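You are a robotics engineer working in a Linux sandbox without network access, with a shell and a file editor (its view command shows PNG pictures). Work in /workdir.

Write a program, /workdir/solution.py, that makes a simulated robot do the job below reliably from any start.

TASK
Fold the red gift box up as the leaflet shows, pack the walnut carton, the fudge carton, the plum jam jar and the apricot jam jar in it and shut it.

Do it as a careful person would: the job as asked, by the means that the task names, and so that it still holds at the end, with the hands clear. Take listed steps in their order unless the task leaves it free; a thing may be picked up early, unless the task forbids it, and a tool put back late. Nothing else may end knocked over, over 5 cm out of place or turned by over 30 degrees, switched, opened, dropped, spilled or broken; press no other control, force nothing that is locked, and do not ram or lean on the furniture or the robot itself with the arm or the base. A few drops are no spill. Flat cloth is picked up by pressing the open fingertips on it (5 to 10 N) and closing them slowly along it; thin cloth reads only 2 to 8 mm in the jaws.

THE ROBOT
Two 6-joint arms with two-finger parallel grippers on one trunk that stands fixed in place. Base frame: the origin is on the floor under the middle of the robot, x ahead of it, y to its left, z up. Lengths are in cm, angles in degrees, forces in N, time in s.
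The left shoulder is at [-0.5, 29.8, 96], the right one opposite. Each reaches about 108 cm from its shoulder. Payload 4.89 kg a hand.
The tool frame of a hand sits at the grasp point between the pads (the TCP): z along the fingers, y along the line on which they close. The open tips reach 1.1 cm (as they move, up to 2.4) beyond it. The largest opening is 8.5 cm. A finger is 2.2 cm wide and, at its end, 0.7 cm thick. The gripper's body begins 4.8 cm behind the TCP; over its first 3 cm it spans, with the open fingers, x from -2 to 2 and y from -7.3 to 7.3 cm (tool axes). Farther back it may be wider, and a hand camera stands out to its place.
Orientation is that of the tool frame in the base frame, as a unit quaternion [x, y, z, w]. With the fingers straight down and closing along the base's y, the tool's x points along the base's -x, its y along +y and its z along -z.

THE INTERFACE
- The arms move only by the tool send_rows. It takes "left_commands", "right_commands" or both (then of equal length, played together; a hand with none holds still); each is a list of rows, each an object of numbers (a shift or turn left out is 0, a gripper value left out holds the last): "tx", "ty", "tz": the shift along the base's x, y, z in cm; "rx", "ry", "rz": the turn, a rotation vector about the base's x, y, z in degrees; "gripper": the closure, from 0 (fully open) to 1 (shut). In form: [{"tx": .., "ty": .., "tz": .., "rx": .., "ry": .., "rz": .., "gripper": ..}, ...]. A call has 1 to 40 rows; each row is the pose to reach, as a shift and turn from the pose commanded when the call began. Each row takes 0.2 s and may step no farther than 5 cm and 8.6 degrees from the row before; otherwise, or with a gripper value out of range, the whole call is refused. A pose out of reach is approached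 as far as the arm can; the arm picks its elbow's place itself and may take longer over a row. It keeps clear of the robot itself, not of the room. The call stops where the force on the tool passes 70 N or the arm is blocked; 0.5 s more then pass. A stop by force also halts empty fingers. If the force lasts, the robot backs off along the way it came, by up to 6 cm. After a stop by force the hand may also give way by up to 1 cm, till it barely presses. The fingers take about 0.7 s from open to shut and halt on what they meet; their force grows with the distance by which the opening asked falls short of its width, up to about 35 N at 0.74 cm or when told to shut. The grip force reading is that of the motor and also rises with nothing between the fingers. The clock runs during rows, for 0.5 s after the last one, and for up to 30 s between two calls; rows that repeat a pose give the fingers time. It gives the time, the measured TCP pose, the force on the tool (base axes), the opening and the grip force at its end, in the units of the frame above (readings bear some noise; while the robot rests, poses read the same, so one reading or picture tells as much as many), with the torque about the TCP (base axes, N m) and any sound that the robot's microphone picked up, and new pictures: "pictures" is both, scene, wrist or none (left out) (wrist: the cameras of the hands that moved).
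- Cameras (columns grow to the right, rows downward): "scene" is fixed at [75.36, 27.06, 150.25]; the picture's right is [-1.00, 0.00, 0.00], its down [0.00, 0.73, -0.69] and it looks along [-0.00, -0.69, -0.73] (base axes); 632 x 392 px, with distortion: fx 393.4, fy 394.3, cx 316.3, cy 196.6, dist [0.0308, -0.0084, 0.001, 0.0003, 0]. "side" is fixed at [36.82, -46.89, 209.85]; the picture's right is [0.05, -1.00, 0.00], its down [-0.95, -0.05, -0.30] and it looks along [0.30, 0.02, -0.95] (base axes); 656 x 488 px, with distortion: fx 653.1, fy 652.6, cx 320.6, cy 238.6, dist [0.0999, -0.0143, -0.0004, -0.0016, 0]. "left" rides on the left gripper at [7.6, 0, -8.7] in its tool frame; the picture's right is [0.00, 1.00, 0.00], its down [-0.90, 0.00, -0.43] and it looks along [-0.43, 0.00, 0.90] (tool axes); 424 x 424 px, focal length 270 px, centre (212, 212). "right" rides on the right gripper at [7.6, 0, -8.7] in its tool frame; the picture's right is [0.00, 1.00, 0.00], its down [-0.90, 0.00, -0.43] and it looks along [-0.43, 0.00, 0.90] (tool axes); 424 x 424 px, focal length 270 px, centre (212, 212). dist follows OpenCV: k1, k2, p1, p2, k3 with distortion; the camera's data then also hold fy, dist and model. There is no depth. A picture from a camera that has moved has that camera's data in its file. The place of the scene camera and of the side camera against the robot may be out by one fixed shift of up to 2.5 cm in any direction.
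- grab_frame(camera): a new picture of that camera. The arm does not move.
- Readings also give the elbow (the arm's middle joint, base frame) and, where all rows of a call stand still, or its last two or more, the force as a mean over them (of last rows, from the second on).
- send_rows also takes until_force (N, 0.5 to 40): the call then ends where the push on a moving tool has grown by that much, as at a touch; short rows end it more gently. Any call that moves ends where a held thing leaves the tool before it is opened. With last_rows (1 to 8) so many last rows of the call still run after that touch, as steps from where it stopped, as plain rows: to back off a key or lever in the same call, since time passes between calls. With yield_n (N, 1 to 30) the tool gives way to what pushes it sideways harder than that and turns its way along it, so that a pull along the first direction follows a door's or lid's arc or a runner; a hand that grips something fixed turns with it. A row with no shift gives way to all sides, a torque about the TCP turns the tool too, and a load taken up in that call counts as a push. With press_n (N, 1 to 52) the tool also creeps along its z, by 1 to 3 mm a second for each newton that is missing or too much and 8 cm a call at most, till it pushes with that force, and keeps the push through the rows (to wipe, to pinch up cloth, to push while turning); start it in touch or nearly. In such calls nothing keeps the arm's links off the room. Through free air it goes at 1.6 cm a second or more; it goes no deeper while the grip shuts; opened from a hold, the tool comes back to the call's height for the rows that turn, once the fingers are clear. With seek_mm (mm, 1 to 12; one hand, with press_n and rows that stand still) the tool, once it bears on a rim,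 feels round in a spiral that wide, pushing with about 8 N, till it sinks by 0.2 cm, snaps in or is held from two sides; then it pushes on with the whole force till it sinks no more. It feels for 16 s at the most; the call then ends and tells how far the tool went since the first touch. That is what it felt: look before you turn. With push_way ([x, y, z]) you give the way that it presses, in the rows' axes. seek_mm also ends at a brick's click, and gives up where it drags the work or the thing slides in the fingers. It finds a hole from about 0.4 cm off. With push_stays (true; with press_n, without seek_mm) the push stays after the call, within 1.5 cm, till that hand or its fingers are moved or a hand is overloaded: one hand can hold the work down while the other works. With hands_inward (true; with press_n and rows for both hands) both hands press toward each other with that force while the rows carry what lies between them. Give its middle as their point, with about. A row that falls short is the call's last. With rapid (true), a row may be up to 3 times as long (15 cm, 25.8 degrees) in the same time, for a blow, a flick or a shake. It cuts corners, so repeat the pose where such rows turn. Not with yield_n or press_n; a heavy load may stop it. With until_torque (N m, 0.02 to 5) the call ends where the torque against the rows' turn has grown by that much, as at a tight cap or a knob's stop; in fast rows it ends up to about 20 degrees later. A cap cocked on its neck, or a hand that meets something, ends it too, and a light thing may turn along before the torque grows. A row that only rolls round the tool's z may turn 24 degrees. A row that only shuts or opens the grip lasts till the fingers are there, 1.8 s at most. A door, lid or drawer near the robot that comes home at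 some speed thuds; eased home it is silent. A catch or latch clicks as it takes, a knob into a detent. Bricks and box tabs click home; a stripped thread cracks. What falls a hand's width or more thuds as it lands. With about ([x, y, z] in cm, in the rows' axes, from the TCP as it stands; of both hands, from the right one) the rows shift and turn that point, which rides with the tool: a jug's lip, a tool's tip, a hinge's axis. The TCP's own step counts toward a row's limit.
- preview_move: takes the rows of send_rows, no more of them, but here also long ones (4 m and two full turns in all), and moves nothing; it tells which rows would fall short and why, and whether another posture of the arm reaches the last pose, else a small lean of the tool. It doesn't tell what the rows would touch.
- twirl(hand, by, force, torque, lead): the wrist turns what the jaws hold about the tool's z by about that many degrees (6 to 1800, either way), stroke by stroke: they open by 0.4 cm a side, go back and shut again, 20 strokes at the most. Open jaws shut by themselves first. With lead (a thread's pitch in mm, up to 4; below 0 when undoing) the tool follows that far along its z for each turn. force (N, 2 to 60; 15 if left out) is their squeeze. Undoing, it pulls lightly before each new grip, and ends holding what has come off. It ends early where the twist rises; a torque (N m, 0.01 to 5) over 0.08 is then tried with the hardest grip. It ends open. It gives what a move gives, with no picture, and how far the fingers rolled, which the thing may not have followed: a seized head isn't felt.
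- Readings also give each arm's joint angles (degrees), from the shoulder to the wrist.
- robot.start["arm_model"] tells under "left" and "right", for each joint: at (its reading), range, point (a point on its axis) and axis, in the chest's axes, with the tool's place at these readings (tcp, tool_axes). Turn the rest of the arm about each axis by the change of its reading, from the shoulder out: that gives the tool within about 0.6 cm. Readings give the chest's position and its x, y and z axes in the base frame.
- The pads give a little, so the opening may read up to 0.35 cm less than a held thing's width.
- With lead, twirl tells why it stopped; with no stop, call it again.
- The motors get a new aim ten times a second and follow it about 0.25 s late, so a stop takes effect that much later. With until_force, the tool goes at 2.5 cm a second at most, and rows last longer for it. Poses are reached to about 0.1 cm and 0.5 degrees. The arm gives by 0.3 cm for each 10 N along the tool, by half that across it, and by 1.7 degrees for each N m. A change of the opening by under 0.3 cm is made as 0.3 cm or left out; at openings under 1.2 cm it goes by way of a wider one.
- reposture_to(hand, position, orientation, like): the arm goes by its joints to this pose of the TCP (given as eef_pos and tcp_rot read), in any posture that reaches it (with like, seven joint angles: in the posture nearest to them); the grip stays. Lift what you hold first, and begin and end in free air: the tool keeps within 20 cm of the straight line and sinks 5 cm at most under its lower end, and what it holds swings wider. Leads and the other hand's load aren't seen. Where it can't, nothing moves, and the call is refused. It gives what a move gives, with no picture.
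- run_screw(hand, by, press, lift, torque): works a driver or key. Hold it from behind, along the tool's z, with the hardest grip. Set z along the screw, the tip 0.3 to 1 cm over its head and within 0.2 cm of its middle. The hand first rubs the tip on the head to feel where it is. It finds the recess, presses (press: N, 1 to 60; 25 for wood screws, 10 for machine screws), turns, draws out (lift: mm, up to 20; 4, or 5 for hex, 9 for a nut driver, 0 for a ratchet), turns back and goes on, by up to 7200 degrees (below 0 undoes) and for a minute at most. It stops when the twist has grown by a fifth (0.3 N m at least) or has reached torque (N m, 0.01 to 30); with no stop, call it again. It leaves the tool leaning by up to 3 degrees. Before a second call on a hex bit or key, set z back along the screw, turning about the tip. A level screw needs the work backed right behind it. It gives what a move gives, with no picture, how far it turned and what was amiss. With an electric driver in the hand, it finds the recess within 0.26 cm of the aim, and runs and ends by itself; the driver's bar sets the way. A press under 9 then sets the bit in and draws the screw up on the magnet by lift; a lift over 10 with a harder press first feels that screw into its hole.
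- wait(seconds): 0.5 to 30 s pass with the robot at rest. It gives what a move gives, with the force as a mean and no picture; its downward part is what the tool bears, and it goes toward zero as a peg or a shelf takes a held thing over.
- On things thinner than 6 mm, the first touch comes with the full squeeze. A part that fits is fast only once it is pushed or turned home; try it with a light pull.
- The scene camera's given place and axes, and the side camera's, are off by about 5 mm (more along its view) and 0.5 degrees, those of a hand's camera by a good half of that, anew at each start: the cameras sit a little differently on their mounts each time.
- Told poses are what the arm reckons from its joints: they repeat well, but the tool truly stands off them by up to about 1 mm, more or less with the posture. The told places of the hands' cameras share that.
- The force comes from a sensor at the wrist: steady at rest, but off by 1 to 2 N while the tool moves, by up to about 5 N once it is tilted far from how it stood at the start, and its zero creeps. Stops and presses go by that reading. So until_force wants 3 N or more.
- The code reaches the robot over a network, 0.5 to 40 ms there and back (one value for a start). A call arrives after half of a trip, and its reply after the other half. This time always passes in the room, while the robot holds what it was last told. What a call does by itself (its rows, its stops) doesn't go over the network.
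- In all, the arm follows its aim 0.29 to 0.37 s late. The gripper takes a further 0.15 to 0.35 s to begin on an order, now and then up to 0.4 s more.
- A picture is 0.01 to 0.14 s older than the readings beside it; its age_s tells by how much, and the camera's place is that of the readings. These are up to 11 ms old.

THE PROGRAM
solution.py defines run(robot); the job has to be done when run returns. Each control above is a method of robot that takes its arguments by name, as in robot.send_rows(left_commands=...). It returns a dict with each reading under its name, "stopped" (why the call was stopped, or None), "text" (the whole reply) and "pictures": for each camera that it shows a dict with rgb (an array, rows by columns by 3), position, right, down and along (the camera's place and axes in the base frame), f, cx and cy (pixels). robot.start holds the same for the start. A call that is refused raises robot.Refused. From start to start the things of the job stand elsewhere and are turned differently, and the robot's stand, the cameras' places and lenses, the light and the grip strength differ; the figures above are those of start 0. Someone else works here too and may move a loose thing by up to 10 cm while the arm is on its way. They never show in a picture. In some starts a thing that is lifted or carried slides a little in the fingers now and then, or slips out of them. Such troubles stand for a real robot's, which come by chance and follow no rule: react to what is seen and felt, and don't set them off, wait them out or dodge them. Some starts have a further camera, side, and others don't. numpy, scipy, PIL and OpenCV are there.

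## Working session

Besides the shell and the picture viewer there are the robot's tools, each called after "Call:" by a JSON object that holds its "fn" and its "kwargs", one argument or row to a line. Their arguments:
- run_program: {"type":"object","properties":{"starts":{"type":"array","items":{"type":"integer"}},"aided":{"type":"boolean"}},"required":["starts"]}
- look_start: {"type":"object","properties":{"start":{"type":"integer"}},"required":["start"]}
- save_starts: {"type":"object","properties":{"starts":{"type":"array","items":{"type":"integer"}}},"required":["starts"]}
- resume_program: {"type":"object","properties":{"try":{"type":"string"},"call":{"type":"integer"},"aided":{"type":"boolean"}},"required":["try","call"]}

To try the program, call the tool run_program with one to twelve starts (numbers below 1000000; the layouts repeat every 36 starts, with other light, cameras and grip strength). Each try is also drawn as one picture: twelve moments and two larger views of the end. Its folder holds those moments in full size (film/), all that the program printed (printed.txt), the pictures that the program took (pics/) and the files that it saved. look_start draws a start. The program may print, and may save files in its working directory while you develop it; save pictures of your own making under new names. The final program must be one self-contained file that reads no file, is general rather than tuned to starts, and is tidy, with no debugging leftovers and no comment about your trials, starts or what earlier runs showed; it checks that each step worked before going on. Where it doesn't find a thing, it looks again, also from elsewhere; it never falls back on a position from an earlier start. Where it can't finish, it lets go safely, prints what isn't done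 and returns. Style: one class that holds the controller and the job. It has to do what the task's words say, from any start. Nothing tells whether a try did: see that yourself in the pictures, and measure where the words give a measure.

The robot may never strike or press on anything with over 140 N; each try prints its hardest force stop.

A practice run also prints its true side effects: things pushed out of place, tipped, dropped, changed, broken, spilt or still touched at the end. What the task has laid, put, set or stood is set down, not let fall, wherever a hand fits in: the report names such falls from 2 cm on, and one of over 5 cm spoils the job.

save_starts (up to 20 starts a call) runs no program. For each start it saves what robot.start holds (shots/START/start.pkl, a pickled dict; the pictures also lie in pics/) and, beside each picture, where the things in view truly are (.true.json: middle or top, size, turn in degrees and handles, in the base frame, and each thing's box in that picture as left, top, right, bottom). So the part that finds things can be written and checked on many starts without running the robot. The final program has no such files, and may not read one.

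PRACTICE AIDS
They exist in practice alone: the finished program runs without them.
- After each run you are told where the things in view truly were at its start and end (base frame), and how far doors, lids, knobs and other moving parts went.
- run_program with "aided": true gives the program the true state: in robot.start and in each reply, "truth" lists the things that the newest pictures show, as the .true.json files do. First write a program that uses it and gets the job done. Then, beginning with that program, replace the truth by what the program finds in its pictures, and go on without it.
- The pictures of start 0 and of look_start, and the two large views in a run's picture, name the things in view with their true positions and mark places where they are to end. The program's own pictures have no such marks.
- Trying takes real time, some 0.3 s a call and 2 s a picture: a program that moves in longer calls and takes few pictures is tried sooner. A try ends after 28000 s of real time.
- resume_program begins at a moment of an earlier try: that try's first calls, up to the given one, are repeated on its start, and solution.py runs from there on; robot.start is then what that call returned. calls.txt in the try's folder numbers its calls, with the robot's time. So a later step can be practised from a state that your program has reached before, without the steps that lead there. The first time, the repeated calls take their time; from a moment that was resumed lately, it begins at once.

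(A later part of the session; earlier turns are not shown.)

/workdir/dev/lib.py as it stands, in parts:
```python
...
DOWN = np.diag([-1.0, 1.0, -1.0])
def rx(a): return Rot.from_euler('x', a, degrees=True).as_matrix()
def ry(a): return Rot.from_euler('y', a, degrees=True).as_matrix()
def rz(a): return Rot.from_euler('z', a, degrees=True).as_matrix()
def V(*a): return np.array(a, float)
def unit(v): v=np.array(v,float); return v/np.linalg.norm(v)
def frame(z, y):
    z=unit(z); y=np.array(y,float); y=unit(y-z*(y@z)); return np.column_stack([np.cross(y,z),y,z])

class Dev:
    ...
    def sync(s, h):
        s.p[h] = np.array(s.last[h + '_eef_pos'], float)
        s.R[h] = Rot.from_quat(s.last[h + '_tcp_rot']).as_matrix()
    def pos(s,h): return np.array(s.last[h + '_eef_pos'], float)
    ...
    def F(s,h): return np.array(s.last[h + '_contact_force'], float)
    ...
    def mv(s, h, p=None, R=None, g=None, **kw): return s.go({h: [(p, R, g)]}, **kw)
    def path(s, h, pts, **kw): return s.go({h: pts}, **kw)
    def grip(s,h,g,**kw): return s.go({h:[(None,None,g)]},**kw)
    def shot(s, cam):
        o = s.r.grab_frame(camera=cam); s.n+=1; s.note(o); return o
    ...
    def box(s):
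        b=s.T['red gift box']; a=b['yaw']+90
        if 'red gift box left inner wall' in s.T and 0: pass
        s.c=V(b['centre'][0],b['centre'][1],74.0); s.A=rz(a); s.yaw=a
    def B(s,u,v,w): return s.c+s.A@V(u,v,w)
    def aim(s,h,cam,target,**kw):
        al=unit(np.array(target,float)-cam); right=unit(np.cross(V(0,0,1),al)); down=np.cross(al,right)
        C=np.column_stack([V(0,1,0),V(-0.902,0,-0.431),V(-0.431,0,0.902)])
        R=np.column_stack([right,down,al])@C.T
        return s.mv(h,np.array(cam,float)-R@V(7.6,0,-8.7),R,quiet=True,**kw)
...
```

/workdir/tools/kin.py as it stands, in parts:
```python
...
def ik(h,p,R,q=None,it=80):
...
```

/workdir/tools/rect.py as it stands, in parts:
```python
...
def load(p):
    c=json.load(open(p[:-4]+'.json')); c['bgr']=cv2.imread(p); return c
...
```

```bash
cd /workdir && cat dev/e7.py && cat dev/e5.py && cat tools/mk.sh tools/sn.sh tools/mont.py tools/kin.py
```

```text
def run(robot):
    d = Dev(robot); d.box(); R='right'; L='left'
    Z=[0,0,-1]
    # friction on table
    d.path(R,[(V(68,-62,85),DOWN,1.0),(V(68,-62,76.8),DOWN)],quiet=True)
    d.path(R,[(None,None)]*8,press_n=20,push_way=Z,quiet=True)
    d.mv(R,d.p[R]+V(0,-3,0),step=0.3,press_n=20,push_way=Z)
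    d.mv(R,d.p[R]+V(0,0,8),quiet=True); d.sync(R)
    # drag blank
    d.path(R,[(d.B(0,0,10),d.A@DOWN,0.1),(d.B(0,0,2),d.A@DOWN)],quiet=True)
    d.path(R,[(None,None)]*8,press_n=20,push_way=Z,quiet=True)
    d.mv(R,d.p[R]+V(-3,3,0),rz(-7)@d.R[R],step=0.3,press_n=20,push_way=Z)
    d.mv(R,d.p[R]+V(0,0,8),quiet=True); d.sync(R); d.look('side'); d.box()
    RL=d.A@rx(-45)@rz(-90)@DOWN
    t=d.B(0,3,0.3)
    d.path(R,[(d.B(0,-25,12),d.A@rz(90)@DOWN,1.0)],quiet=True)
    d.path(L,[(V(62,-10,95),rz(-60)@ry(-45)@DOWN,0.3),(t-2*RL[:,2]+V(0,0,5),RL),(t-2*RL[:,2]+V(0,0,1.2),RL)],quiet=True)
    d.path(L,[(None,None)]*8,press_n=35,push_way=Z,push_stays=True)
    out=-d.A[:,1]; Rr=d.A@rz(90)@DOWN
    P=lambda r,w: d.c+out*r+V(0,0,w)
    d.path(R,[(P(25.3,2.45),Rr),(P(24.8,2.45),Rr)],quiet=True)
    d.path(R,[(None,None)]*8,press_n=12,push_way=[float(x) for x in -out])
    print('contact',(d.pos(R)-d.c)@out-1.1)
    p0=d.p[R].copy(); r=6.6
    arc=lambda a: p0-out*r*(1-np.cos(np.radians(a)))+V(0,0,r*np.sin(np.radians(a)))
    for aa in ([4,10,17,24,31,38,45],[55,65,75,85],[95,105,115]):
        d.path(R,[(arc(a),None) for a in aa]); d.look('side','right')
    d.mv(R,d.p[R]+V(0,0,3)+out*3); d.look('side','right')
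    d.mv(R,P(24,16)); d.look('side','right')
def run(robot):
    d = Dev(robot); d.look('side'); d.box(); R='right'; L='left'
    Rr=d.A@DOWN; v=-3.5
    def pose(a,r=5.3):
        a=np.radians(a); u=-6.15-r*np.cos(a)-0.15*np.sin(a); w=0.15+r*np.sin(a)-0.15*np.cos(a)
        return d.B(u-1.1,v,w+2.42)
    t0=time.time()
    for amax,hold in ((103,0),(103,0),(103,0),(103,5),(103,10),(103,20),(103,30),(103,60),(103,120)):
        d.path(R,[(d.B(-15,v,12),Rr),(d.B(-14,v,5),Rr)],quiet=True)
        pts=[(pose(a,4.5),None) for a in (45,60,75,90)]+[(pose(amax),None)]
        d.path(R,pts,step=2,quiet=True); 
        f0=robot.wait(seconds=0.5)['right_mean force'] if hold else 0
        while hold>0: o=robot.wait(seconds=min(30,hold)); hold-=30
        d.look('side',tag=f'held {amax} {f0} {o["right_mean force"] if f0 else ""}')
        d.path(R,[(d.p[R]+d.A@V(-5,0,3),Rr),(d.B(-15,v,12),Rr)],quiet=True); d.look('side',tag=f'free t={d.last["time"]} F={d.F(R)}')
    robot.wait(seconds=30); d.look('side'); print(time.time()-t0)
#!/bin/bash
cd /workdir; cat dev/lib.py "$@" > solution.py; python3 -m py_compile solution.py
#!/bin/bash
# montage of the snaps of the newest (or given) run
cd /workdir; r=${3:-$(ls -d runs/* | tail -1)}; python3 tools/mont.py view/a.png ${1:-4} ${2:-424} $(find $r -name 's[0-9][0-9]_*.png' | sort)
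import sys, cv2, numpy as np
def mont(files, out, cols, w=None, labels=None):
    ims=[cv2.imread(f) if isinstance(f,str) else f for f in files]
    if w: ims=[cv2.resize(i,(w,int(i.shape[0]*w/i.shape[1])),interpolation=cv2.INTER_AREA if w<i.shape[1] else cv2.INTER_CUBIC) for i in ims]
    H=max(i.shape[0] for i in ims); W=max(i.shape[1] for i in ims)
    rows=(len(ims)+cols-1)//cols
    M=np.zeros((rows*H,cols*W,3),np.uint8)
    for k,i in enumerate(ims):
        r,c=divmod(k,cols); M[r*H:r*H+i.shape[0],c*W:c*W+i.shape[1]]=i
        l=labels[k] if labels else (files[k][-28:] if isinstance(files[k],str) else str(k))
        cv2.putText(M,l,(c*W+3,r*H+14),0,0.45,(0,255,255),1)
    cv2.imwrite(out,M)
if __name__=='__main__':
    mont(sys.argv[4:],sys.argv[1],int(sys.argv[2]),int(sys.argv[3]))
import numpy as np, pickle
from scipy.spatial.transform import Rotation as Rot
M=pickle.load(open('/workdir/shots/0/start.pkl','rb'))['arm_model']
IDX=[0,1,3,4,5,6]
def fk(h,q,pts=False):
    m=M[h]; R=np.eye(3); t=np.array([0,0,95.98]); P=[];A=[]
    for k,i in enumerate(IDX):
        a=np.array(m['axis'][i]);a/=np.linalg.norm(a);p=np.array(m['point'][i])
        P.append(R@p+t);A.append(R@a)
        r=Rot.from_rotvec(a*np.radians(q[k]-m['at'][i])).as_matrix()
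        t=t+R@(p-r@p);R=R@r
    tcp=R@np.array(m['tcp'])+t; T=R@np.array(m['tool_axes']).T
    return (tcp,T,np.array(P),np.array(A)) if pts else (tcp,T)
def home(h): return np.array([M[h]['at'][i] for i in IDX])
def ik(h,p,R,q=None,it=80):
    q=home(h) if q is None else np.array(q,float)
    lo,hi=np.array([M[h]['range'][i] for i in IDX]).T
    for _ in range(it):
        t,T,P,A=fk(h,q,True)
        e=np.r_[p-t,20*Rot.from_matrix(R@T.T).as_rotvec()]
        if np.linalg.norm(e)<0.02: break
        J=np.vstack([np.cross(A,t-P).T,20*A.T])
        dq=np.degrees(J.T@np.linalg.solve(J@J.T+1.0*np.eye(6),e))
        dq*=min(1,12/np.abs(dq).max())
        q=np.clip(q+dq,lo,hi)
    return q,np.linalg.norm(e)
if __name__=='__main__':
    import sys; sys.path.insert(0,'/workdir/dev'); from lib import *
    for h in ('left','right'):
      for nm,R in [('down',DOWN),('t30',None),('t45',None),('t60',None)]:
        out=[]
        for x in (62,68,75,82,90,100):
            lim=None
            ys=np.arange(10,-70,-2) if h=='left' else np.arange(-50,40,2)
            q=None
            for y in ys:
                b=V(6,42 if h=='left' else -42); d=V(x,y)-b; az=np.degrees(np.arctan2(d[1],d[0]))
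                RR=DOWN if nm=='down' else rz(az)@ry(-float(nm[1:]))@DOWN
                q,e=ik(h,V(x,y,76),RR,q)
                if e>0.1 or q[2]<15: break
                lim=y
            out.append((x,None if lim is None else int(lim)))
        print(h,nm,out)
```

View /workdir/start0/pics/000_side.png

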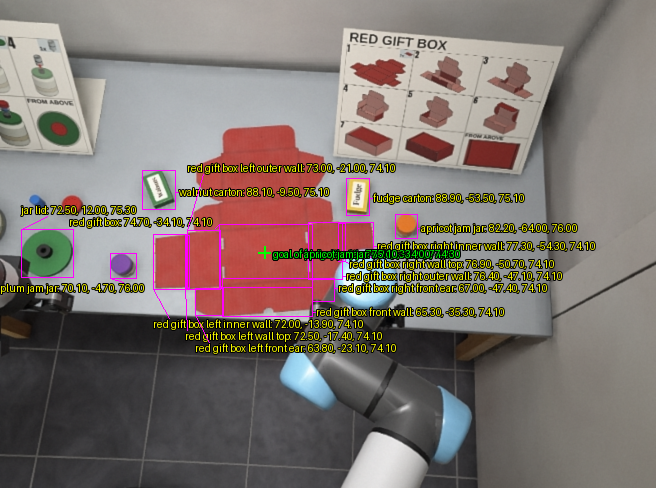

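View /workdir/start0/pics/000_scene.png

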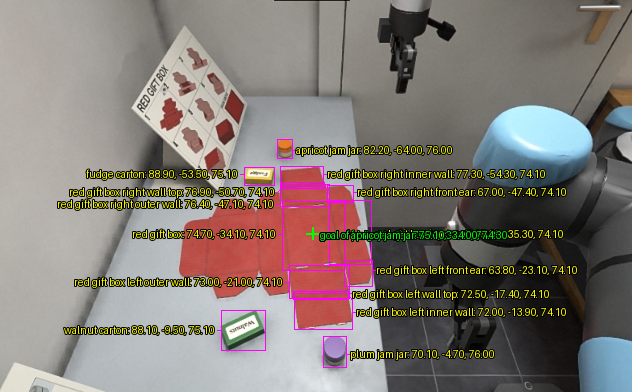

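```bash
cd /workdir && ls runs/012_start0 runs/012_start0/* | head -60; cat runs/012_start0/printed.txt; cat runs/012_start0/calls.txt; cat tools/rect.py; ls view
```

```text
runs/012_start0/calls.txt
runs/012_start0/film.png
runs/012_start0/printed.txt
runs/012_start0/solution.py

runs/012_start0:
calls.txt
film
film.png
pics
printed.txt
solution.py

runs/012_start0/film:
00_0s.png
01_5s.png
02_5s.png
03_12s.png
04_18s.png
05_18s.png
06_26s.png
07_26s.png
08_33s.png
09_38s.png
10_38s.png
11_41s.png

runs/012_start0/pics:
000_left.json
000_left.png
000_right.json
000_right.png
000_scene.json
000_scene.png
000_side.json
000_side.png
012_side.json
012_side.png
021_side.json
021_side.png
022_right.json
022_right.png
024_side.json
024_side.png
025_right.json
025_right.png
028_side.json
028_side.png
029_right.json
029_right.png
031_side.json
031_side.png
032_right.json
032_right.png
034_side.json
034_side.png
035_right.json
035_right.png
#3 t=7.7 r: p=[ 68.12 -64.67  76.42] err=[0. 0. 0.] F=[ 0.6 10.7 19.8] gap=0.0  
#7 t=17.6 r: p=[ 71.95 -31.15  74.83] err=[0. 0. 0.] F=[ 3.8 -2.  11.4] gap=8.08  
  LOOK  ([72.7, -32.4, 74.2], 5.0, 0) 
#12 t=28.4 l: p=[ 72.38 -28.01  76.28] err=[0. 0. 0.] F=[-4.5  4.3 34.2] gap=6.2  
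#14 t=33.1 r: p=[ 74.79 -56.86  76.58] err=[0. 0. 0.] F=[  1.9 -10.2   0.2] gap=0.0  
contact 23.449077817666705
#15 t=35.2 r: p=[ 74.58 -54.79  81.41] err=[-0.04  0.14  0.16] F=[-1.  -8.4  5.6] gap=0.0  
  LOOK  ([72.7, -32.4, 74.1], 5.0, 0) riw=35 rwt=13
#18 t=36.8 r: p=[ 74.28 -50.37  83.06] err=[ 0.02  0.49 -0.09] F=[ 0.4 -0.5 -0.1] gap=0.0  
  LOOK  ([72.7, -32.4, 74.1], 5.0, 0) riw=34 rwt=-1
#21 t=38.2 r: p=[ 73.97 -47.09  82.48] err=[-0.    0.42 -0.08] F=[ 0.3 -0.3  0. ] gap=0.0  
  LOOK  ([72.7, -32.4, 74.1], 5.0, 0) riw=34 rwt=-1
#24 t=39.4 r: p=[ 74.2  -49.98  85.48] err=[-0.03  0.52 -0.08] F=[-0.5  0.3 -0.3] gap=0.0  
  LOOK  ([72.7, -32.4, 74.1], 5.0, 0) riw=34 rwt=-1
#27 t=40.6 r: p=[ 74.74 -55.83  89.92] err=[-0.05  0.48 -0.08] F=[ 0.1  0.5 -0.1] gap=0.0  
  LOOK  ([72.7, -32.4, 74.1], 5.0, 0) riw=34 rwt=-1
1 2.7 s send_rows
2 5.0 s send_rows
3 7.7 s send_rows
4 8.8 s send_rows
5 11.5 s send_rows
6 13.8 s send_rows
7 17.6 s send_rows
8 18.6 s send_rows
9 18.6 s grab_frame
10 21.8 s send_rows
11 26.1 s send_rows
12 28.4 s send_rows
13 30.8 s send_rows
14 33.1 s send_rows
15 35.2 s send_rows
16 35.3 s grab_frame
17 35.3 s grab_frame
18 36.8 s send_rows
19 36.9 s grab_frame
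20 36.9 s grab_frame
21 38.2 s send_rows
22 38.2 s grab_frame
23 38.3 s grab_frame
24 39.4 s send_rows
25 39.4 s grab_frame
26 39.5 s grab_frame
27 40.6 s send_rows
28 40.6 s grab_frame
29 40.7 s grab_frame
import sys, json, cv2, numpy as np
def load(p):
    c=json.load(open(p[:-4]+'.json')); c['bgr']=cv2.imread(p); return c
def proj(c,P):
    d=P-np.array(c['position']); x=d@np.array(c['right']); y=d@np.array(c['down']); z=d@np.array(c['along'])
    x=x/z;y=y/z
    if 'dist' in c:
        k1,k2,p1,p2,k3=c['dist']; r=x*x+y*y; k=1+k1*r+k2*r*r+k3*r**3
        x,y=x*k+2*p1*x*y+p2*(r+2*x*x), y*k+p1*(r+2*y*y)+2*p2*x*y
    return np.stack([c['f']*x+c['cx'],c.get('fy',c['f'])*y+c['cy']],-1)
def rect(c,cx,cy,yaw,u0,u1,v0,v1,ppc,z=74.25):
    u=u1-(np.arange(int((u1-u0)*ppc))+.5)/ppc; v=v1-(np.arange(int((v1-v0)*ppc))+.5)/ppc
    U,Vv=np.meshgrid(u,v,indexing='ij'); a=np.radians(yaw)
    P=np.stack([cx+U*np.cos(a)-Vv*np.sin(a),cy+U*np.sin(a)+Vv*np.cos(a),0*U+z],-1)
    q=proj(c,P).astype(np.float32)-0.5
    im=cv2.remap(c['bgr'],q[...,0],q[...,1],cv2.INTER_CUBIC)
    for k in range(int(np.ceil(u0)),int(u1)+1):
        y=int((u1-k)*ppc); cv2.line(im,(0,y),(8,y),(255,255,0),1)
        if k%2==0: cv2.putText(im,str(k),(10,y+4),0,0.4,(255,0,0),1)
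        for j in range(int(np.ceil(v0)),int(v1)+1):
            x=int((v1-j)*ppc); cv2.circle(im,(x,y),1 if (k%5 or j%5) else 2,(255,255,0) ,-1)
    for k in range(int(np.ceil(v0)),int(v1)+1):
        x=int((v1-k)*ppc)
        if k%2==0: cv2.putText(im,str(k),(x-6,14),0,0.4,(255,0,0),1)
    return im
if __name__=='__main__':
    a=rect(load('runs/003_start0/pics/009_right.png'),74.72,-34.08,7.2,-14,14,4,26,36)
    b=rect(load('runs/003_start0/pics/002_right.png'),74.72,-34.08,7.2,4,32,-4,18,36)
    cv2.imwrite('view/a.png',np.hstack([a,b]))
a.png
b.png
```

```bash
cd /workdir
cat tools/summ.py; python3 - <<'E'
import json,glob,sys
sys.path.insert(0,'tools'); sys.path.insert(0,'dev')
import numpy as np
from kin import *; from lib import *
def truth(s):
    T={}
    for f in glob.glob(f'shots/{s}/pics/*.true.json'):
        j=json.load(open(f))
        for t in (j if isinstance(j,list) else j.get('things',j.get('truth'))): T[t['name']]=t
    return T
T=truth(0)
for n in ('walnut carton','plum jam jar','red gift box','red gift box front wall'): print(T[n])
for s in range(36):
    T=truth(s); o=[]
    for n in ('walnut carton','plum jam jar'):
        if n not in T: o.append(None); continue
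        t=T[n]; c=np.array(t['centre']); best=None
        for tilt in (0,10,20,30,40,50):
            yaw=t['yaw']+90 if 'carton' in n else np.degrees(np.arctan2(c[1]+42,c[0]-6))
            yaw=(yaw+90)%180-90
            q,e=ik('right',V(c[0],c[1],79),rz(yaw)@ry(-tilt)@DOWN)
            if e<0.05 and q[2]>20: best=tilt;break
        o.append((c[:2].tolist(),round(yaw),best))
    print(s,o)
E
```

```text
import pickle, json, glob, numpy as np
for s in range(36):
    d=pickle.load(open(f'shots/{s}/start.pkl','rb'))
    T={}
    for f in glob.glob(f'shots/{s}/pics/*.true.json'):
        for t in json.load(open(f))['things']: T[t['name']]=t
    print(s, list(d['pictures']), 'L',d['left_eef_pos'],'R',d['right_eef_pos'], 'scene',d['pictures']['scene']['position'], d['pictures']['scene']['rgb'].shape)
    for n,t in T.items():
        if 'size' in t: print('    ',n,t.get('centre',t.get('top')),t['size'],t['yaw'])
{'name': 'walnut carton', 'centre': [88.1, -9.5, 75.1], 'size': [4.5, 7.5, 2.2], 'yaw': -63.0, 'tilt': 0, 'foot_top_z': [74.0, 76.2], 'box': [134, 305, 178, 349]}
{'name': 'plum jam jar', 'centre': [70.1, -4.7, 76.0], 'size': [4.2, 4.2, 4.1], 'yaw': -65.0, 'tilt': 0, 'foot_top_z': [74.0, 78.1], 'box': [162, 227, 193, 265]}
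{'name': 'red gift box', 'centre': [74.7, -34.1, 74.1], 'size': [19.6, 12.3, 0.3], 'yaw': -83.0, 'tilt': 0, 'foot_top_z': [74.0, 74.3], 'box': [0, 222, 67, 294]}
{'name': 'red gift box front wall', 'centre': [65.3, -35.3, 74.1], 'moves': 'turns', 'axis': [-0.13, 0.99, 0.0], 'pivot': [68.6, -34.9, 74.1], 'now': 0.0, 'shut_open': [90.0, 0.0], 'box': [0, 181, 41, 228]}
0 [([88.1, -9.5], 27, 0), ([70.1, -4.7], 30, 0)]
1 [([90.9, -12.5], 6, 0), ([78.6, -1.0], 29, 0)]
2 [([92.2, -5.5], 1, 10), ([64.5, -2.2], 34, 0)]
3 [([101.9, -11.8], 3, 30), ([70.9, -0.2], 33, 0)]
4 [([86.1, -5.4], 3, 0), ([82.0, 1.7], 30, 0)]
5 [([93.6, -10.3], -29, 10), ([67.6, -5.0], 31, 0)]
6 [([94.4, -4.4], -21, 20), ([81.7, -1.4], 28, 0)]
7 [([96.9, -8.5], 21, 20), ([85.6, -0.2], 28, 0)]
8 [([95.7, -5.0], -10, 20), ([87.0, 1.2], 28, 10)]
9 [([95.5, -11.0], -26, 20), ([71.5, -2.5], 31, 0)]
10 [([84.5, -5.6], -20, 0), ([72.4, 0.7], 33, 0)]
11 [([95.6, -14.6], 11, 10), ([67.0, -0.5], 34, 0)]
12 [([92.4, -9.2], -19, 10), ([67.4, -1.8], 33, 0)]
13 [([87.8, -9.3], 28, 0), ([84.2, 0.7], 29, 0)]
14 [([95.1, -4.8], 8, 20), ([67.3, -1.5], 33, 0)]
15 [([94.5, -7.0], -15, 20), ([88.9, 0.2], 27, 10)]
16 [([93.4, -8.6], -4, 10), ([70.6, -0.3], 33, 0)]
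17 [([97.9, -7.6], 2, 20), ([83.5, -1.1], 28, 0)]
18 [([85.1, -3.7], 1, 0), ([66.3, 0.4], 35, 0)]
19 [([103.0, -18.1], -19, 30), ([70.0, 0.6], 34, 0)]
20 [([97.3, -6.0], -5, 20), ([65.4, -9.8], 28, 0)]
21 [([87.3, -6.7], 19, 0), ([82.4, 1.5], 30, 0)]
22 [([98.5, -11.5], 24, 20), ([70.7, 1.0], 34, 0)]
23 [([89.9, -7.4], 34, 0), ([72.9, -1.8], 31, 0)]
24 [([98.3, -7.6], -13, 30), ([80.0, 1.0], 30, 0)]
25 [([93.1, -8.4], -20, 10), ([90.1, 1.8], 28, 10)]
26 [([86.7, -1.8], -24, 0), ([69.1, -4.5], 31, 0)]
27 [([91.4, -7.9], -10, 10), ([76.5, -1.2], 30, 0)]
28 [([95.0, -6.0], -20, 20), ([66.5, -4.8], 32, 0)]
29 [([87.5, -5.6], 19, 0), ([67.0, -6.3], 30, 0)]
30 [([87.1, -2.8], -2, 0), ([65.5, -0.3], 35, 0)]
31 [([99.4, -9.2], -19, 30), ([67.6, -0.6], 34, 0)]
32 [([87.1, -6.3], 2, 0), ([71.5, 1.4], 34, 0)]
33 [([98.5, -9.4], -15, 30), ([82.8, 2.1], 30, 0)]
34 [([91.6, -14.2], 14, 0), ([68.1, -1.1], 33, 0)]
35 [([93.0, -10.4], -32, 10), ([65.7, -12.0], 27, 0)]
```

```bash
cd /workdir && cat > dev/e8.py <<'E'
def run(robot):
    d = Dev(robot); R='right'; L='left'
    d.mv(R,V(62,-22,100),rz(90)@DOWN,0.0,quiet=True)
    d.aim(L,V(62,8,106),V(62,-22,106))
    out=[]
    for nm,RR,g in (('x0',rz(90)@DOWN,0.0),('x4',rz(90)@DOWN,0.45),('x1',rz(90)@DOWN,1.0),('y1',DOWN,1.0)):
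        d.mv(R,None,RR,g,quiet=True); d.grip(R,g,quiet=True); robot.wait(seconds=0.5)
        o=d.shot(L); c=o['pictures'][L]
        ppc=16; a=(np.arange(26*ppc)+.5)/ppc-13; b=22-(np.arange(26*ppc)+.5)/ppc
        Bq,Aq=np.meshgrid(b,a,indexing='ij'); p=d.pos(R)
        P=np.stack([p[0]+Aq,p[1]+0*Aq,p[2]+Bq],-1)-np.array(c['position'])
        z=P@np.array(c['along']); x=c['f']*(P@np.array(c['right']))/z+c['cx']-.5; y=c['f']*(P@np.array(c['down']))/z+c['cy']-.5
        im=cv2.remap(np.ascontiguousarray(c['rgb'][:,:,::-1]),x.astype('f4'),y.astype('f4'),cv2.INTER_CUBIC)
        im=(255*(im/255.)**0.6).astype('u1')
        for i in range(-12,13):
            for j in range(-3,22):
                cv2.circle(im,(int((i+13)*ppc),int((22-j)*ppc)),2 if i%5==0 and j%5==0 else 0,(0,0,255) if i==0 or j==0 else (0,255,255),-1)
        out.append(im); print(nm,d.last['right_finger_gap'])
    cv2.imwrite('outline.png',np.vstack([np.hstack(out[:2]),np.hstack(out[2:])]))
E
tools/mk.sh dev/e8.py
```

```text
(no output)
```

Call:
{"fn": "run_program", "kwargs": {
  "starts": [0],
  "aided": true
}}

```text
start 0: the program ran to its end; ended at 22 s after 18 calls; force stops 0; side effects: none; picture: runs/013_start0/film.png
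truly, at the start (base frame, cm): red gift box middle [74.7, -34.1, 74.1], turned -83.0 degrees; walnut carton middle [88.1, -9.5, 75.1], turned -63.0 degrees; red gift box inside top [75.1, -34.0, 74.3], turned -83.0 degrees; fudge carton middle [88.9, -53.5, 75.1], turned -94.0 degrees; plum jam jar middle [70.1, -4.7, 76.0], turned -65.0 degrees; apricot jam jar middle [82.2, -64.0, 76.0], turned -72.0 degrees; jar lid middle [72.5, 12.0, 75.3], turned 0.0 degrees; red gift box right front ear middle [67.0, -47.4, 74.1], turned to -0.0 degrees (shut 90.0, open 0.0); red gift box left inner wall middle [72.0, -13.9, 74.1], turned to 0.0 degrees (shut 90.0, open 0.0); red gift box left wall top middle [72.5, -17.4, 74.1], turned to 0.0 degrees (shut 90.0, open 0.0); red gift box left front ear middle [63.8, -23.1, 74.1], turned to -0.0 degrees (shut 90.0, open 0.0); red gift box front wall middle [65.3, -35.3, 74.1], turned to 0.0 degrees (shut 90.0, open 0.0); red gift box right wall top middle [76.9, -50.7, 74.1], turned to 0.0 degrees (shut 90.0, open 0.0); red gift box right outer wall middle [76.4, -47.1, 74.1], turned to 0.0 degrees (shut 90.0, open 0.0); red gift box right inner wall middle [77.3, -54.3, 74.1], turned to 0.0 degrees (shut 90.0, open 0.0); red gift box left outer wall middle [73.0, -21.0, 74.1], turned to 0.0 degrees (shut 90.0, open 0.0)
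truly, at the end (base frame, cm): red gift box middle [74.7, -34.1, 74.1], turned -83.0 degrees; walnut carton middle [88.1, -9.5, 75.1], turned -63.0 degrees; red gift box inside top [75.1, -34.0, 74.3], turned -83.0 degrees; fudge carton middle [88.9, -53.5, 75.1], turned -94.0 degrees; plum jam jar middle [70.1, -4.7, 76.0], turned -65.0 degrees; apricot jam jar middle [82.2, -64.0, 76.0], turned -72.0 degrees; red gift box left front ear middle [63.8, -23.1, 74.1], turned to -0.0 degrees (shut 90.0, open 0.0); red gift box left outer wall middle [73.0, -21.0, 74.1], turned to 0.0 degrees (shut 90.0, open 0.0); red gift box left wall top middle [72.5, -17.4, 74.1], turned to 0.0 degrees (shut 90.0, open 0.0); red gift box left inner wall middle [72.0, -13.9, 74.1], turned to 0.0 degrees (shut 90.0, open 0.0); red gift box front wall middle [65.3, -35.3, 74.1], turned to 0.0 degrees (shut 90.0, open 0.0); red gift box left back ear middle [82.3, -20.7, 74.1], turned to 0.0 degrees (shut 90.0, open 0.0); red gift box back wall middle [84.1, -32.8, 74.1], turned to -0.0 degrees (shut 90.0, open 0.0); red gift box right front ear middle [67.0, -47.4, 74.1], turned to -0.0 degrees (shut 90.0, open 0.0); jar lid middle [72.5, 12.0, 75.3], turned 0.0 degrees; red gift box right outer wall middle [76.4, -47.1, 74.1], turned to 0.0 degrees (shut 90.0, open 0.0)
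truly, parts that move: red gift box right front ear turns from 90 (shut) to 0 (open) degrees: -0 at the start, -0 to -0 on the way, -0 at the end; red gift box left inner wall turns from 90 (shut) to 0 (open) degrees: 0 at the start, 0 to 0 on the way, 0 at the end; red gift box left wall top turns from 90 (shut) to 0 (open) degrees: 0 at the start, 0 to 0 on the way, 0 at the end; red gift box left front ear turns from 90 (shut) to 0 (open) degrees: -0 at the start, -0 to -0 on the way, -0 at the end; red gift box front wall turns from 90 (shut) to 0 (open) degrees: 0 at the start, 0 to 0 on the way, 0 at the end; red gift box right wall top turns from 90 (shut) to 0 (open) degrees: 0 at the start, 0 to 0 on the way, 0 at the end; red gift box right outer wall turns from 90 (shut) to 0 (open) degrees: 0 at the start, 0 to 0 on the way, 0 at the end; red gift box right inner wall turns from 90 (shut) to 0 (open) degrees: 0 at the start, 0 to 0 on the way, 0 at the end
x0 8.52
x4 4.72
x1 0.0
y1 0.0
```

View /workdir/runs/013_start0/outline.png

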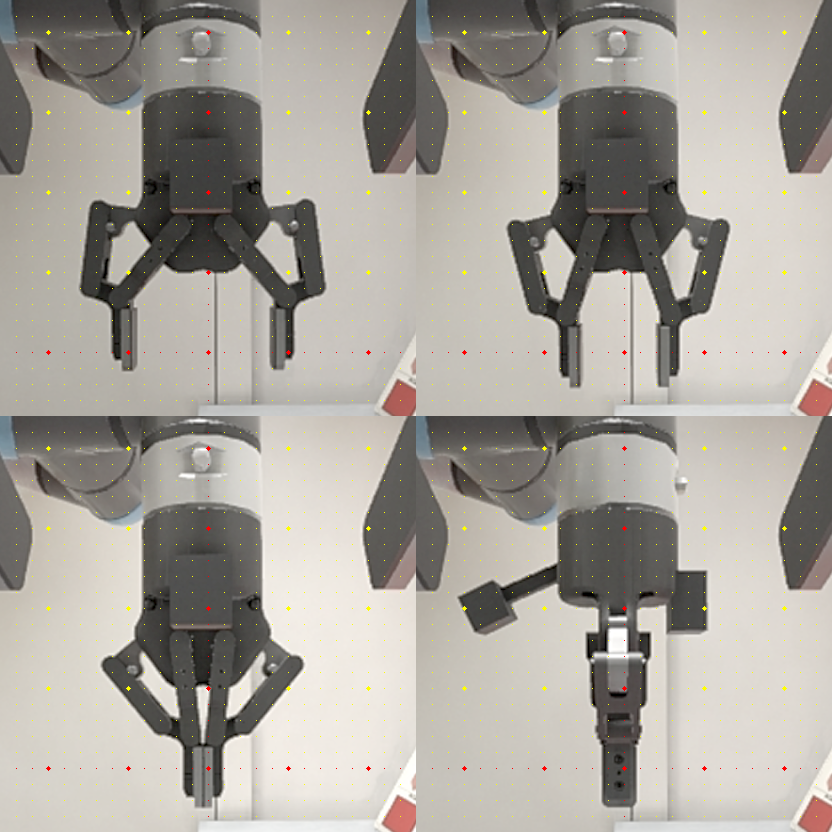

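```bash
cd /workdir
cat > dev/job.py <<'E'
R_,L_='right','left'
Z=V(0,0,1); TOP=74.0; TIP=2.42; TH=0.135
SIDE={'left':1,'right':-1}
def rot(axis,deg): return Rot.from_rotvec(unit(axis)*np.radians(deg)).as_matrix()
# name: (parent, hinge point (u,v), outward direction)
HINGE={'fw':(None,(-6.15,0),(-1,0)),'bw':(None,(6.15,0),(1,0)),'lid':('bw',(12.7,0),(1,0)),'tf':('lid',(24.7,0),(1,0))}
for _n,_s in (('l',1),('r',-1)):
    HINGE.update({_n+'fe':('fw',(0,9.5*_s),(0,_s)),_n+'be':('bw',(0,9.5*_s),(0,_s)),_n+'ow':(None,(0,9.8*_s),(0,_s)),
      _n+'wt':(_n+'ow',(0,16.43*_s),(0,_s)),_n+'iw':(_n+'wt',(0,17.12*_s),(0,_s)),_n+'lw':('lid',(0,8.7*_s),(0,_s))})
def panel(name,ang):
    if name is None: return np.eye(3),np.zeros(3)
    par,pt,out=HINGE[name]; M,t=panel(par,ang)
    Q=rot(np.cross(V(*out,0),Z),ang.get(name,0)); h=V(*pt,TH)
    return M@Q, t+M@(h-Q@h)
AB=lambda n:''.join(w[0] for w in n[13:].split()) if n[13:]!='lid' else 'lid'
class Job(Dev):
    def __init__(s,robot):
        super().__init__(robot); s.ang={}
    def see(s,*cams,tag='',show=True):
        seen={}
        for c in cams or (('side',) if 'side' in s.r.start['pictures'] else ('scene',)):
            for t in s.shot(c).get('truth',[]): seen[t['name']]=t
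        for n,t in seen.items():
            if n.startswith('red') and 'now' in t: s.ang[AB(n)]=t['now']
        b=seen.get('red gift box')
        if b: s.box()
        if show: print(' SEE',tag,f"#{s.n}",(b['centre'],b['yaw']+90,b['tilt']) if b else None,' '.join(f"{AB(n)}={t['now']:.0f}" for n,t in sorted(seen.items()) if 'now' in t and n.startswith('red') and abs(t['now'])>=1.5))
    def on(s,name,u,v,w=0.0,**ang):
        M,t=panel(name,{**s.ang,**ang}); return s.c+s.A@(M@V(u,v,TH+w)+t)
    def axes(s,name,**ang): return s.A@panel(name,{**s.ang,**ang})[0]
    def up(s,h,z,g=None):
        p=s.p[h].copy(); p[2]=max(p[2],z); s.mv(h,p,None,g,quiet=True)
    def over(s,h,p,R,g=None,z=90,**kw):
        a=s.p[h].copy(); a[2]=max(a[2],z); b=np.array(p,float); b[2]=max(b[2],z)
        s.path(h,[(a,None),(b,R,g),(p,R)],quiet=True,**kw)
        if np.linalg.norm(s.pos(h)-p)>0.4: print('  SHORT',h,p,s.pos(h),s.last['stopped']); s.sync(h)
    def away(s,h):
        sg=SIDE[h]; s.over(h,V(58,-24+sg*30,100),DOWN,z=95)
    def park(s,name,spot):
        t=s.T[name]; c=V(*t['centre'][:2],TOP); carton='carton' in name
        yaw=(t['yaw']+180)%180-90 if carton else 0
        tilt=np.interp(np.linalg.norm(c[:2]-V(6,-42)),[86,102],[0,35])
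        R=rz(yaw)@ry(-tilt)@DOWN; p=c+Z*(2.9 if carton else 3.6)
        s.over(R_,p,R,0.1,z=84); s.grip(R_,1.0,quiet=True)
        q=V(*spot,p[2]+0.05); s.over(R_,q,rz(-yaw)@R,z=p[2]+5); s.grip(R_,0.2,quiet=True); s.up(R_,84)
    def hold(s,h,u,v,force=35,z=88):
        sg=SIDE[h]; R=s.A@rx(-45*sg)@rz(-90*sg)@DOWN
        t=s.B(u,v,0.27)-2.24*R[:,2]+Z*0.78
        s.over(h,t+Z*0.4,R,0.5,z=z)
        s.path(h,[(None,None)]*7,press_n=force,push_way=[0,0,-1],push_stays=True,quiet=True)
    def unhold(s,h,z=86):
        s.up(h,s.p[h][2]+1.5); s.sync(h); s.up(h,z)
    def flick(s,h,u,v,out,r=6.55,force=12,end=95,z=84):
        out=s.A@V(*out,0); R=frame(-Z,np.cross(-Z,out)); e=s.B(u,v,0)
        s.over(h,e+out*2.0+Z*(TIP+0.4),R,1.0,z=z)
        s.mv(h,s.p[h]-Z*0.8,step=0.1,until_force=3,quiet=True)
        z0=s.pos(h)[2]+0.03*s.F(h)[2]; 
        p=e+out*1.5; p[2]=z0; s.mv(h,p,R,quiet=True)
        s.path(h,[(None,None)]*8,press_n=force,push_way=[float(x) for x in -out],quiet=True)
        print('  flick z0',round(z0-TOP,2),'edge',round((s.pos(h)-e)@out-1.1,2),s.F(h))
        p0=s.p[h].copy()
        arc=lambda a: p0-out*r*(1-np.cos(np.radians(a)))+Z*r*np.sin(np.radians(a))
        s.path(h,[(arc(a),None) for a in (4,10,17,24,31,38,45,55,65,75,85,95) if a<=end],quiet=True)
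        s.up(h,s.p[h][2]+2); s.sync(h)
E
cat > dev/e9.py <<'E'
def run(robot):
    d=Job(robot); d.see()
    for n,sp in (('apricot jam jar',(68,-79)),('fudge carton',(84,-77)),('walnut carton',(84,-65)),('plum jam jar',(68,-67))): d.park(n,sp)
    d.see(tag='parked')
    d.hold(L_,3,3.5); d.flick(R_,-12.7,3.5,(-1,0)); d.unhold(L_); d.away(L_); d.see('side',R_,tag='front')
    # pinch front wall
    a=d.ang['fw']
    def pinch(a,v=-3.0):
        M=d.axes('fw',fw=a); R=frame(M@V(1,0,0),M@V(0,0,1))
        return d.on('fw',-9.0,v,fw=a)-TIP*R[:,2],R
    a0=max(a,50); p,R=pinch(a0)
    print(R)
    d.over(R_,p-R[:,2]*5,R,0.55,z=86); d.mv(R_,p,quiet=True); d.grip(R_,1.0)
    d.path(R_,[pinch(x) for x in (70,80,90)]); d.see()
    d.c=V(70,-25,TOP); d.A=np.eye(3); p,R=pinch(90)
    d.mv(R_,p,R,step=1.5,turn=3); d.see()
    d.c=V(70,-25,TOP); d.A=np.eye(3)
    d.path(R_,[pinch(x) for x in (97,104)]); robot.wait(seconds=8); d.see(tag='held')
    d.path(R_,[pinch(x) for x in (90,80,70,62)],quiet=True); d.grip(R_,0.6,quiet=True); d.mv(R_,d.p[R_]-d.R[R_][:,2]*5,quiet=True); d.see(tag='moved')
    d.hold(L_,0,3.5); d.flick(R_,0,-23.45,(0,-1),r=6.33); d.see('side',R_,tag='riw'); d.unhold(L_,78)
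    d.hold(L_,9.4,3.5,z=78); d.flick(R_,8.6,-15.15,(0,-1),r=5.65,force=10); d.see('side',R_,tag='rbe'); d.unhold(L_); d.away(L_)
E
cat > tools/mk.sh <<'E'
#!/bin/bash
cd /workdir; cat dev/lib.py dev/job.py "$@" > solution.py; python3 -m py_compile solution.py
E
tools/mk.sh dev/e9.py
```

```text
(no output)
```

Call:
{"fn": "run_program", "kwargs": {
  "starts": [0],
  "aided": true
}}

```text
start 0: the program ran to its end; ended at 138 s after 74 calls; force stops 0; side effects: none; picture: runs/014_start0/film.png
truly, at the start (base frame, cm): red gift box middle [74.7, -34.1, 74.1], turned -83.0 degrees; walnut carton middle [88.1, -9.5, 75.1], turned -63.0 degrees; red gift box inside top [75.1, -34.0, 74.3], turned -83.0 degrees; fudge carton middle [88.9, -53.5, 75.1], turned -94.0 degrees; plum jam jar middle [70.1, -4.7, 76.0], turned -65.0 degrees; apricot jam jar middle [82.2, -64.0, 76.0], turned -72.0 degrees; jar lid middle [72.5, 12.0, 75.3], turned 0.0 degrees; red gift box right front ear middle [67.0, -47.4, 74.1], turned to -0.0 degrees (shut 90.0, open 0.0); red gift box left inner wall middle [72.0, -13.9, 74.1], turned to 0.0 degrees (shut 90.0, open 0.0); red gift box left wall top middle [72.5, -17.4, 74.1], turned to 0.0 degrees (shut 90.0, open 0.0); red gift box left front ear middle [63.8, -23.1, 74.1], turned to -0.0 degrees (shut 90.0, open 0.0); red gift box front wall middle [65.3, -35.3, 74.1], turned to 0.0 degrees (shut 90.0, open 0.0); red gift box right wall top middle [76.9, -50.7, 74.1], turned to 0.0 degrees (shut 90.0, open 0.0); red gift box right outer wall middle [76.4, -47.1, 74.1], turned to 0.0 degrees (shut 90.0, open 0.0); red gift box right inner wall middle [77.3, -54.3, 74.1], turned to 0.0 degrees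 (shut 90.0, open 0.0); red gift box left outer wall middle [73.0, -21.0, 74.1], turned to 0.0 degrees (shut 90.0, open 0.0)
truly, at the end (base frame, cm): red gift box middle [74.9, -34.1, 74.1], turned -83.0 degrees; walnut carton middle [84.1, -65.0, 75.1], turned -90.0 degrees; red gift box inside top [75.3, -34.0, 74.3], turned -83.0 degrees; fudge carton middle [84.0, -77.0, 75.1], turned -90.0 degrees; plum jam jar middle [70.1, -4.7, 76.0], turned -65.0 degrees; apricot jam jar middle [68.0, -79.0, 76.0], turned -72.0 degrees; red gift box right outer wall middle [76.6, -47.1, 74.2], turned to 0.1 degrees (shut 90.0, open 0.0); red gift box right front ear middle [67.3, -47.4, 74.4], turned to 0.1 degrees (shut 90.0, open 0.0); red gift box right wall top middle [77.1, -50.7, 74.2], turned to -0.1 degrees (shut 90.0, open 0.0); red gift box right inner wall middle [77.6, -54.3, 74.2], turned to -0.1 degrees (shut 90.0, open 0.0); red gift box back wall middle [84.3, -32.9, 74.1], turned to 0.0 degrees (shut 90.0, open 0.0); red gift box left back ear middle [82.6, -20.7, 74.2], turned to 0.0 degrees (shut 90.0, open 0.0); red gift box left outer wall middle [73.2, -21.0, 74.2], turned to 0.3 degrees (shut 90.0, open 0.0); red gift box right back ear middle [85.8, -45.0, 74.2], turned to 0.0 degrees (shut 90.0, open 0.0); red gift box lid middle [93.5, -31.6, 74.2], turned to 0.0 degrees (shut 90.0, open 0.0); red gift box left lid wing middle [92.1, -20.6, 74.2], turned to 0.0 degrees (shut 90.0, open 0.0)
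truly, parts that move: red gift box right front ear turns from 90 (shut) to 0 (open) degrees: -0 at the start, -0 to 0.1 on the way, 0.1 at the end; red gift box left inner wall turns from 90 (shut) to 0 (open) degrees: 0 at the start, -0.1 to 0 on the way, -0.1 at the end; red gift box left wall top turns from 90 (shut) to 0 (open) degrees: 0 at the start, -0.1 to 0 on the way, -0.1 at the end; red gift box left front ear turns from 90 (shut) to 0 (open) degrees: -0 at the start, -0 to -0 on the way, 0 at the end; red gift box front wall turns from 90 (shut) to 0 (open) degrees: 0 at the start, 0 to 4.9 on the way, 4.9 at the end; red gift box right wall top turns from 90 (shut) to 0 (open) degrees: 0 at the start, -0.1 to 0 on the way, -0.1 at the end; red gift box right outer wall turns from 90 (shut) to 0 (open) degrees: 0 at the start, 0 to 0.1 on the way, 0.1 at the end; red gift box right inner wall turns from 90 (shut) to 0 (open) degrees: 0 at the start, -0.1 to 0 on the way, -0.1 at the end
 SEE  #1 ([74.7, -34.1, 74.1], 7.0, 0) 
  SHORT right [70.1 -4.7 77.6] [70.59 -7.06 83.92] None
 SEE parked #22 ([74.7, -34.1, 74.1], 7.0, 0) 
  flick z0 2.47 edge -0.13 [-12.4  -1.4   2. ]
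 SEE front #35 ([74.9, -34.0, 74.1], 8.0, 0) fw=5
[[-0.14  0.76  0.64]
 [ 0.99  0.11  0.09]
 [ 0.    0.64 -0.77]]
#38 t=82.7 r: p=[ 65.84 -38.35  78.17] err=[-0.03 -0.05 -0.  ] F=[ 0.8  3.1 -0.6] gap=0.0  
#39 t=84.8 r: p=[ 69.15 -37.88  79.4 ] err=[-0.08 -0.05 -0.  ] F=[-0.1  0.  -0.4] gap=0.0  
 SEE  #40 ([74.9, -34.0, 74.1], 8.0, 0) fw=5
#41 t=87.1 r: p=[ 63.8  -28.02  79.41] err=[-0.05 -0.02  0.  ] F=[ 0.  -0.2 -0.1] gap=0.0  
 SEE  #42 ([74.9, -34.0, 74.1], 8.0, 0) fw=5
#43 t=88.3 r: p=[ 65.08 -28.03  79.26] err=[-0.04 -0.03  0.01] F=[-0.7 -0.8  0. ] gap=0.0  
 SEE held #44 ([74.9, -34.0, 74.1], 8.0, 0) fw=5
 SEE moved #48 ([74.9, -34.0, 74.1], 8.0, 0) fw=5
  SHORT right [ 78.44 -59.2   76.82] [ 72.98 -51.16  83.99] None
  flick z0 9.14 edge -8.56 [ 0.3  0.4 -0.6]
 SEE riw #58 ([74.9, -34.1, 74.1], 7.0, 0) fw=5
  SHORT left [ 83.61 -27.91  77.03] [ 82.37 -27.9   78.02] None
  SHORT right [ 85.53 -50.07  76.82] [ 72.7  -50.2   87.74] None
  flick z0 12.94 edge -1.25 [0.4 0.1 0. ]
 SEE rbe #70 ([74.9, -34.1, 74.2], 7.0, 0) 
  SHORT left [ 58.   6. 100.] [ 82.23 -27.73  92.96] None
```

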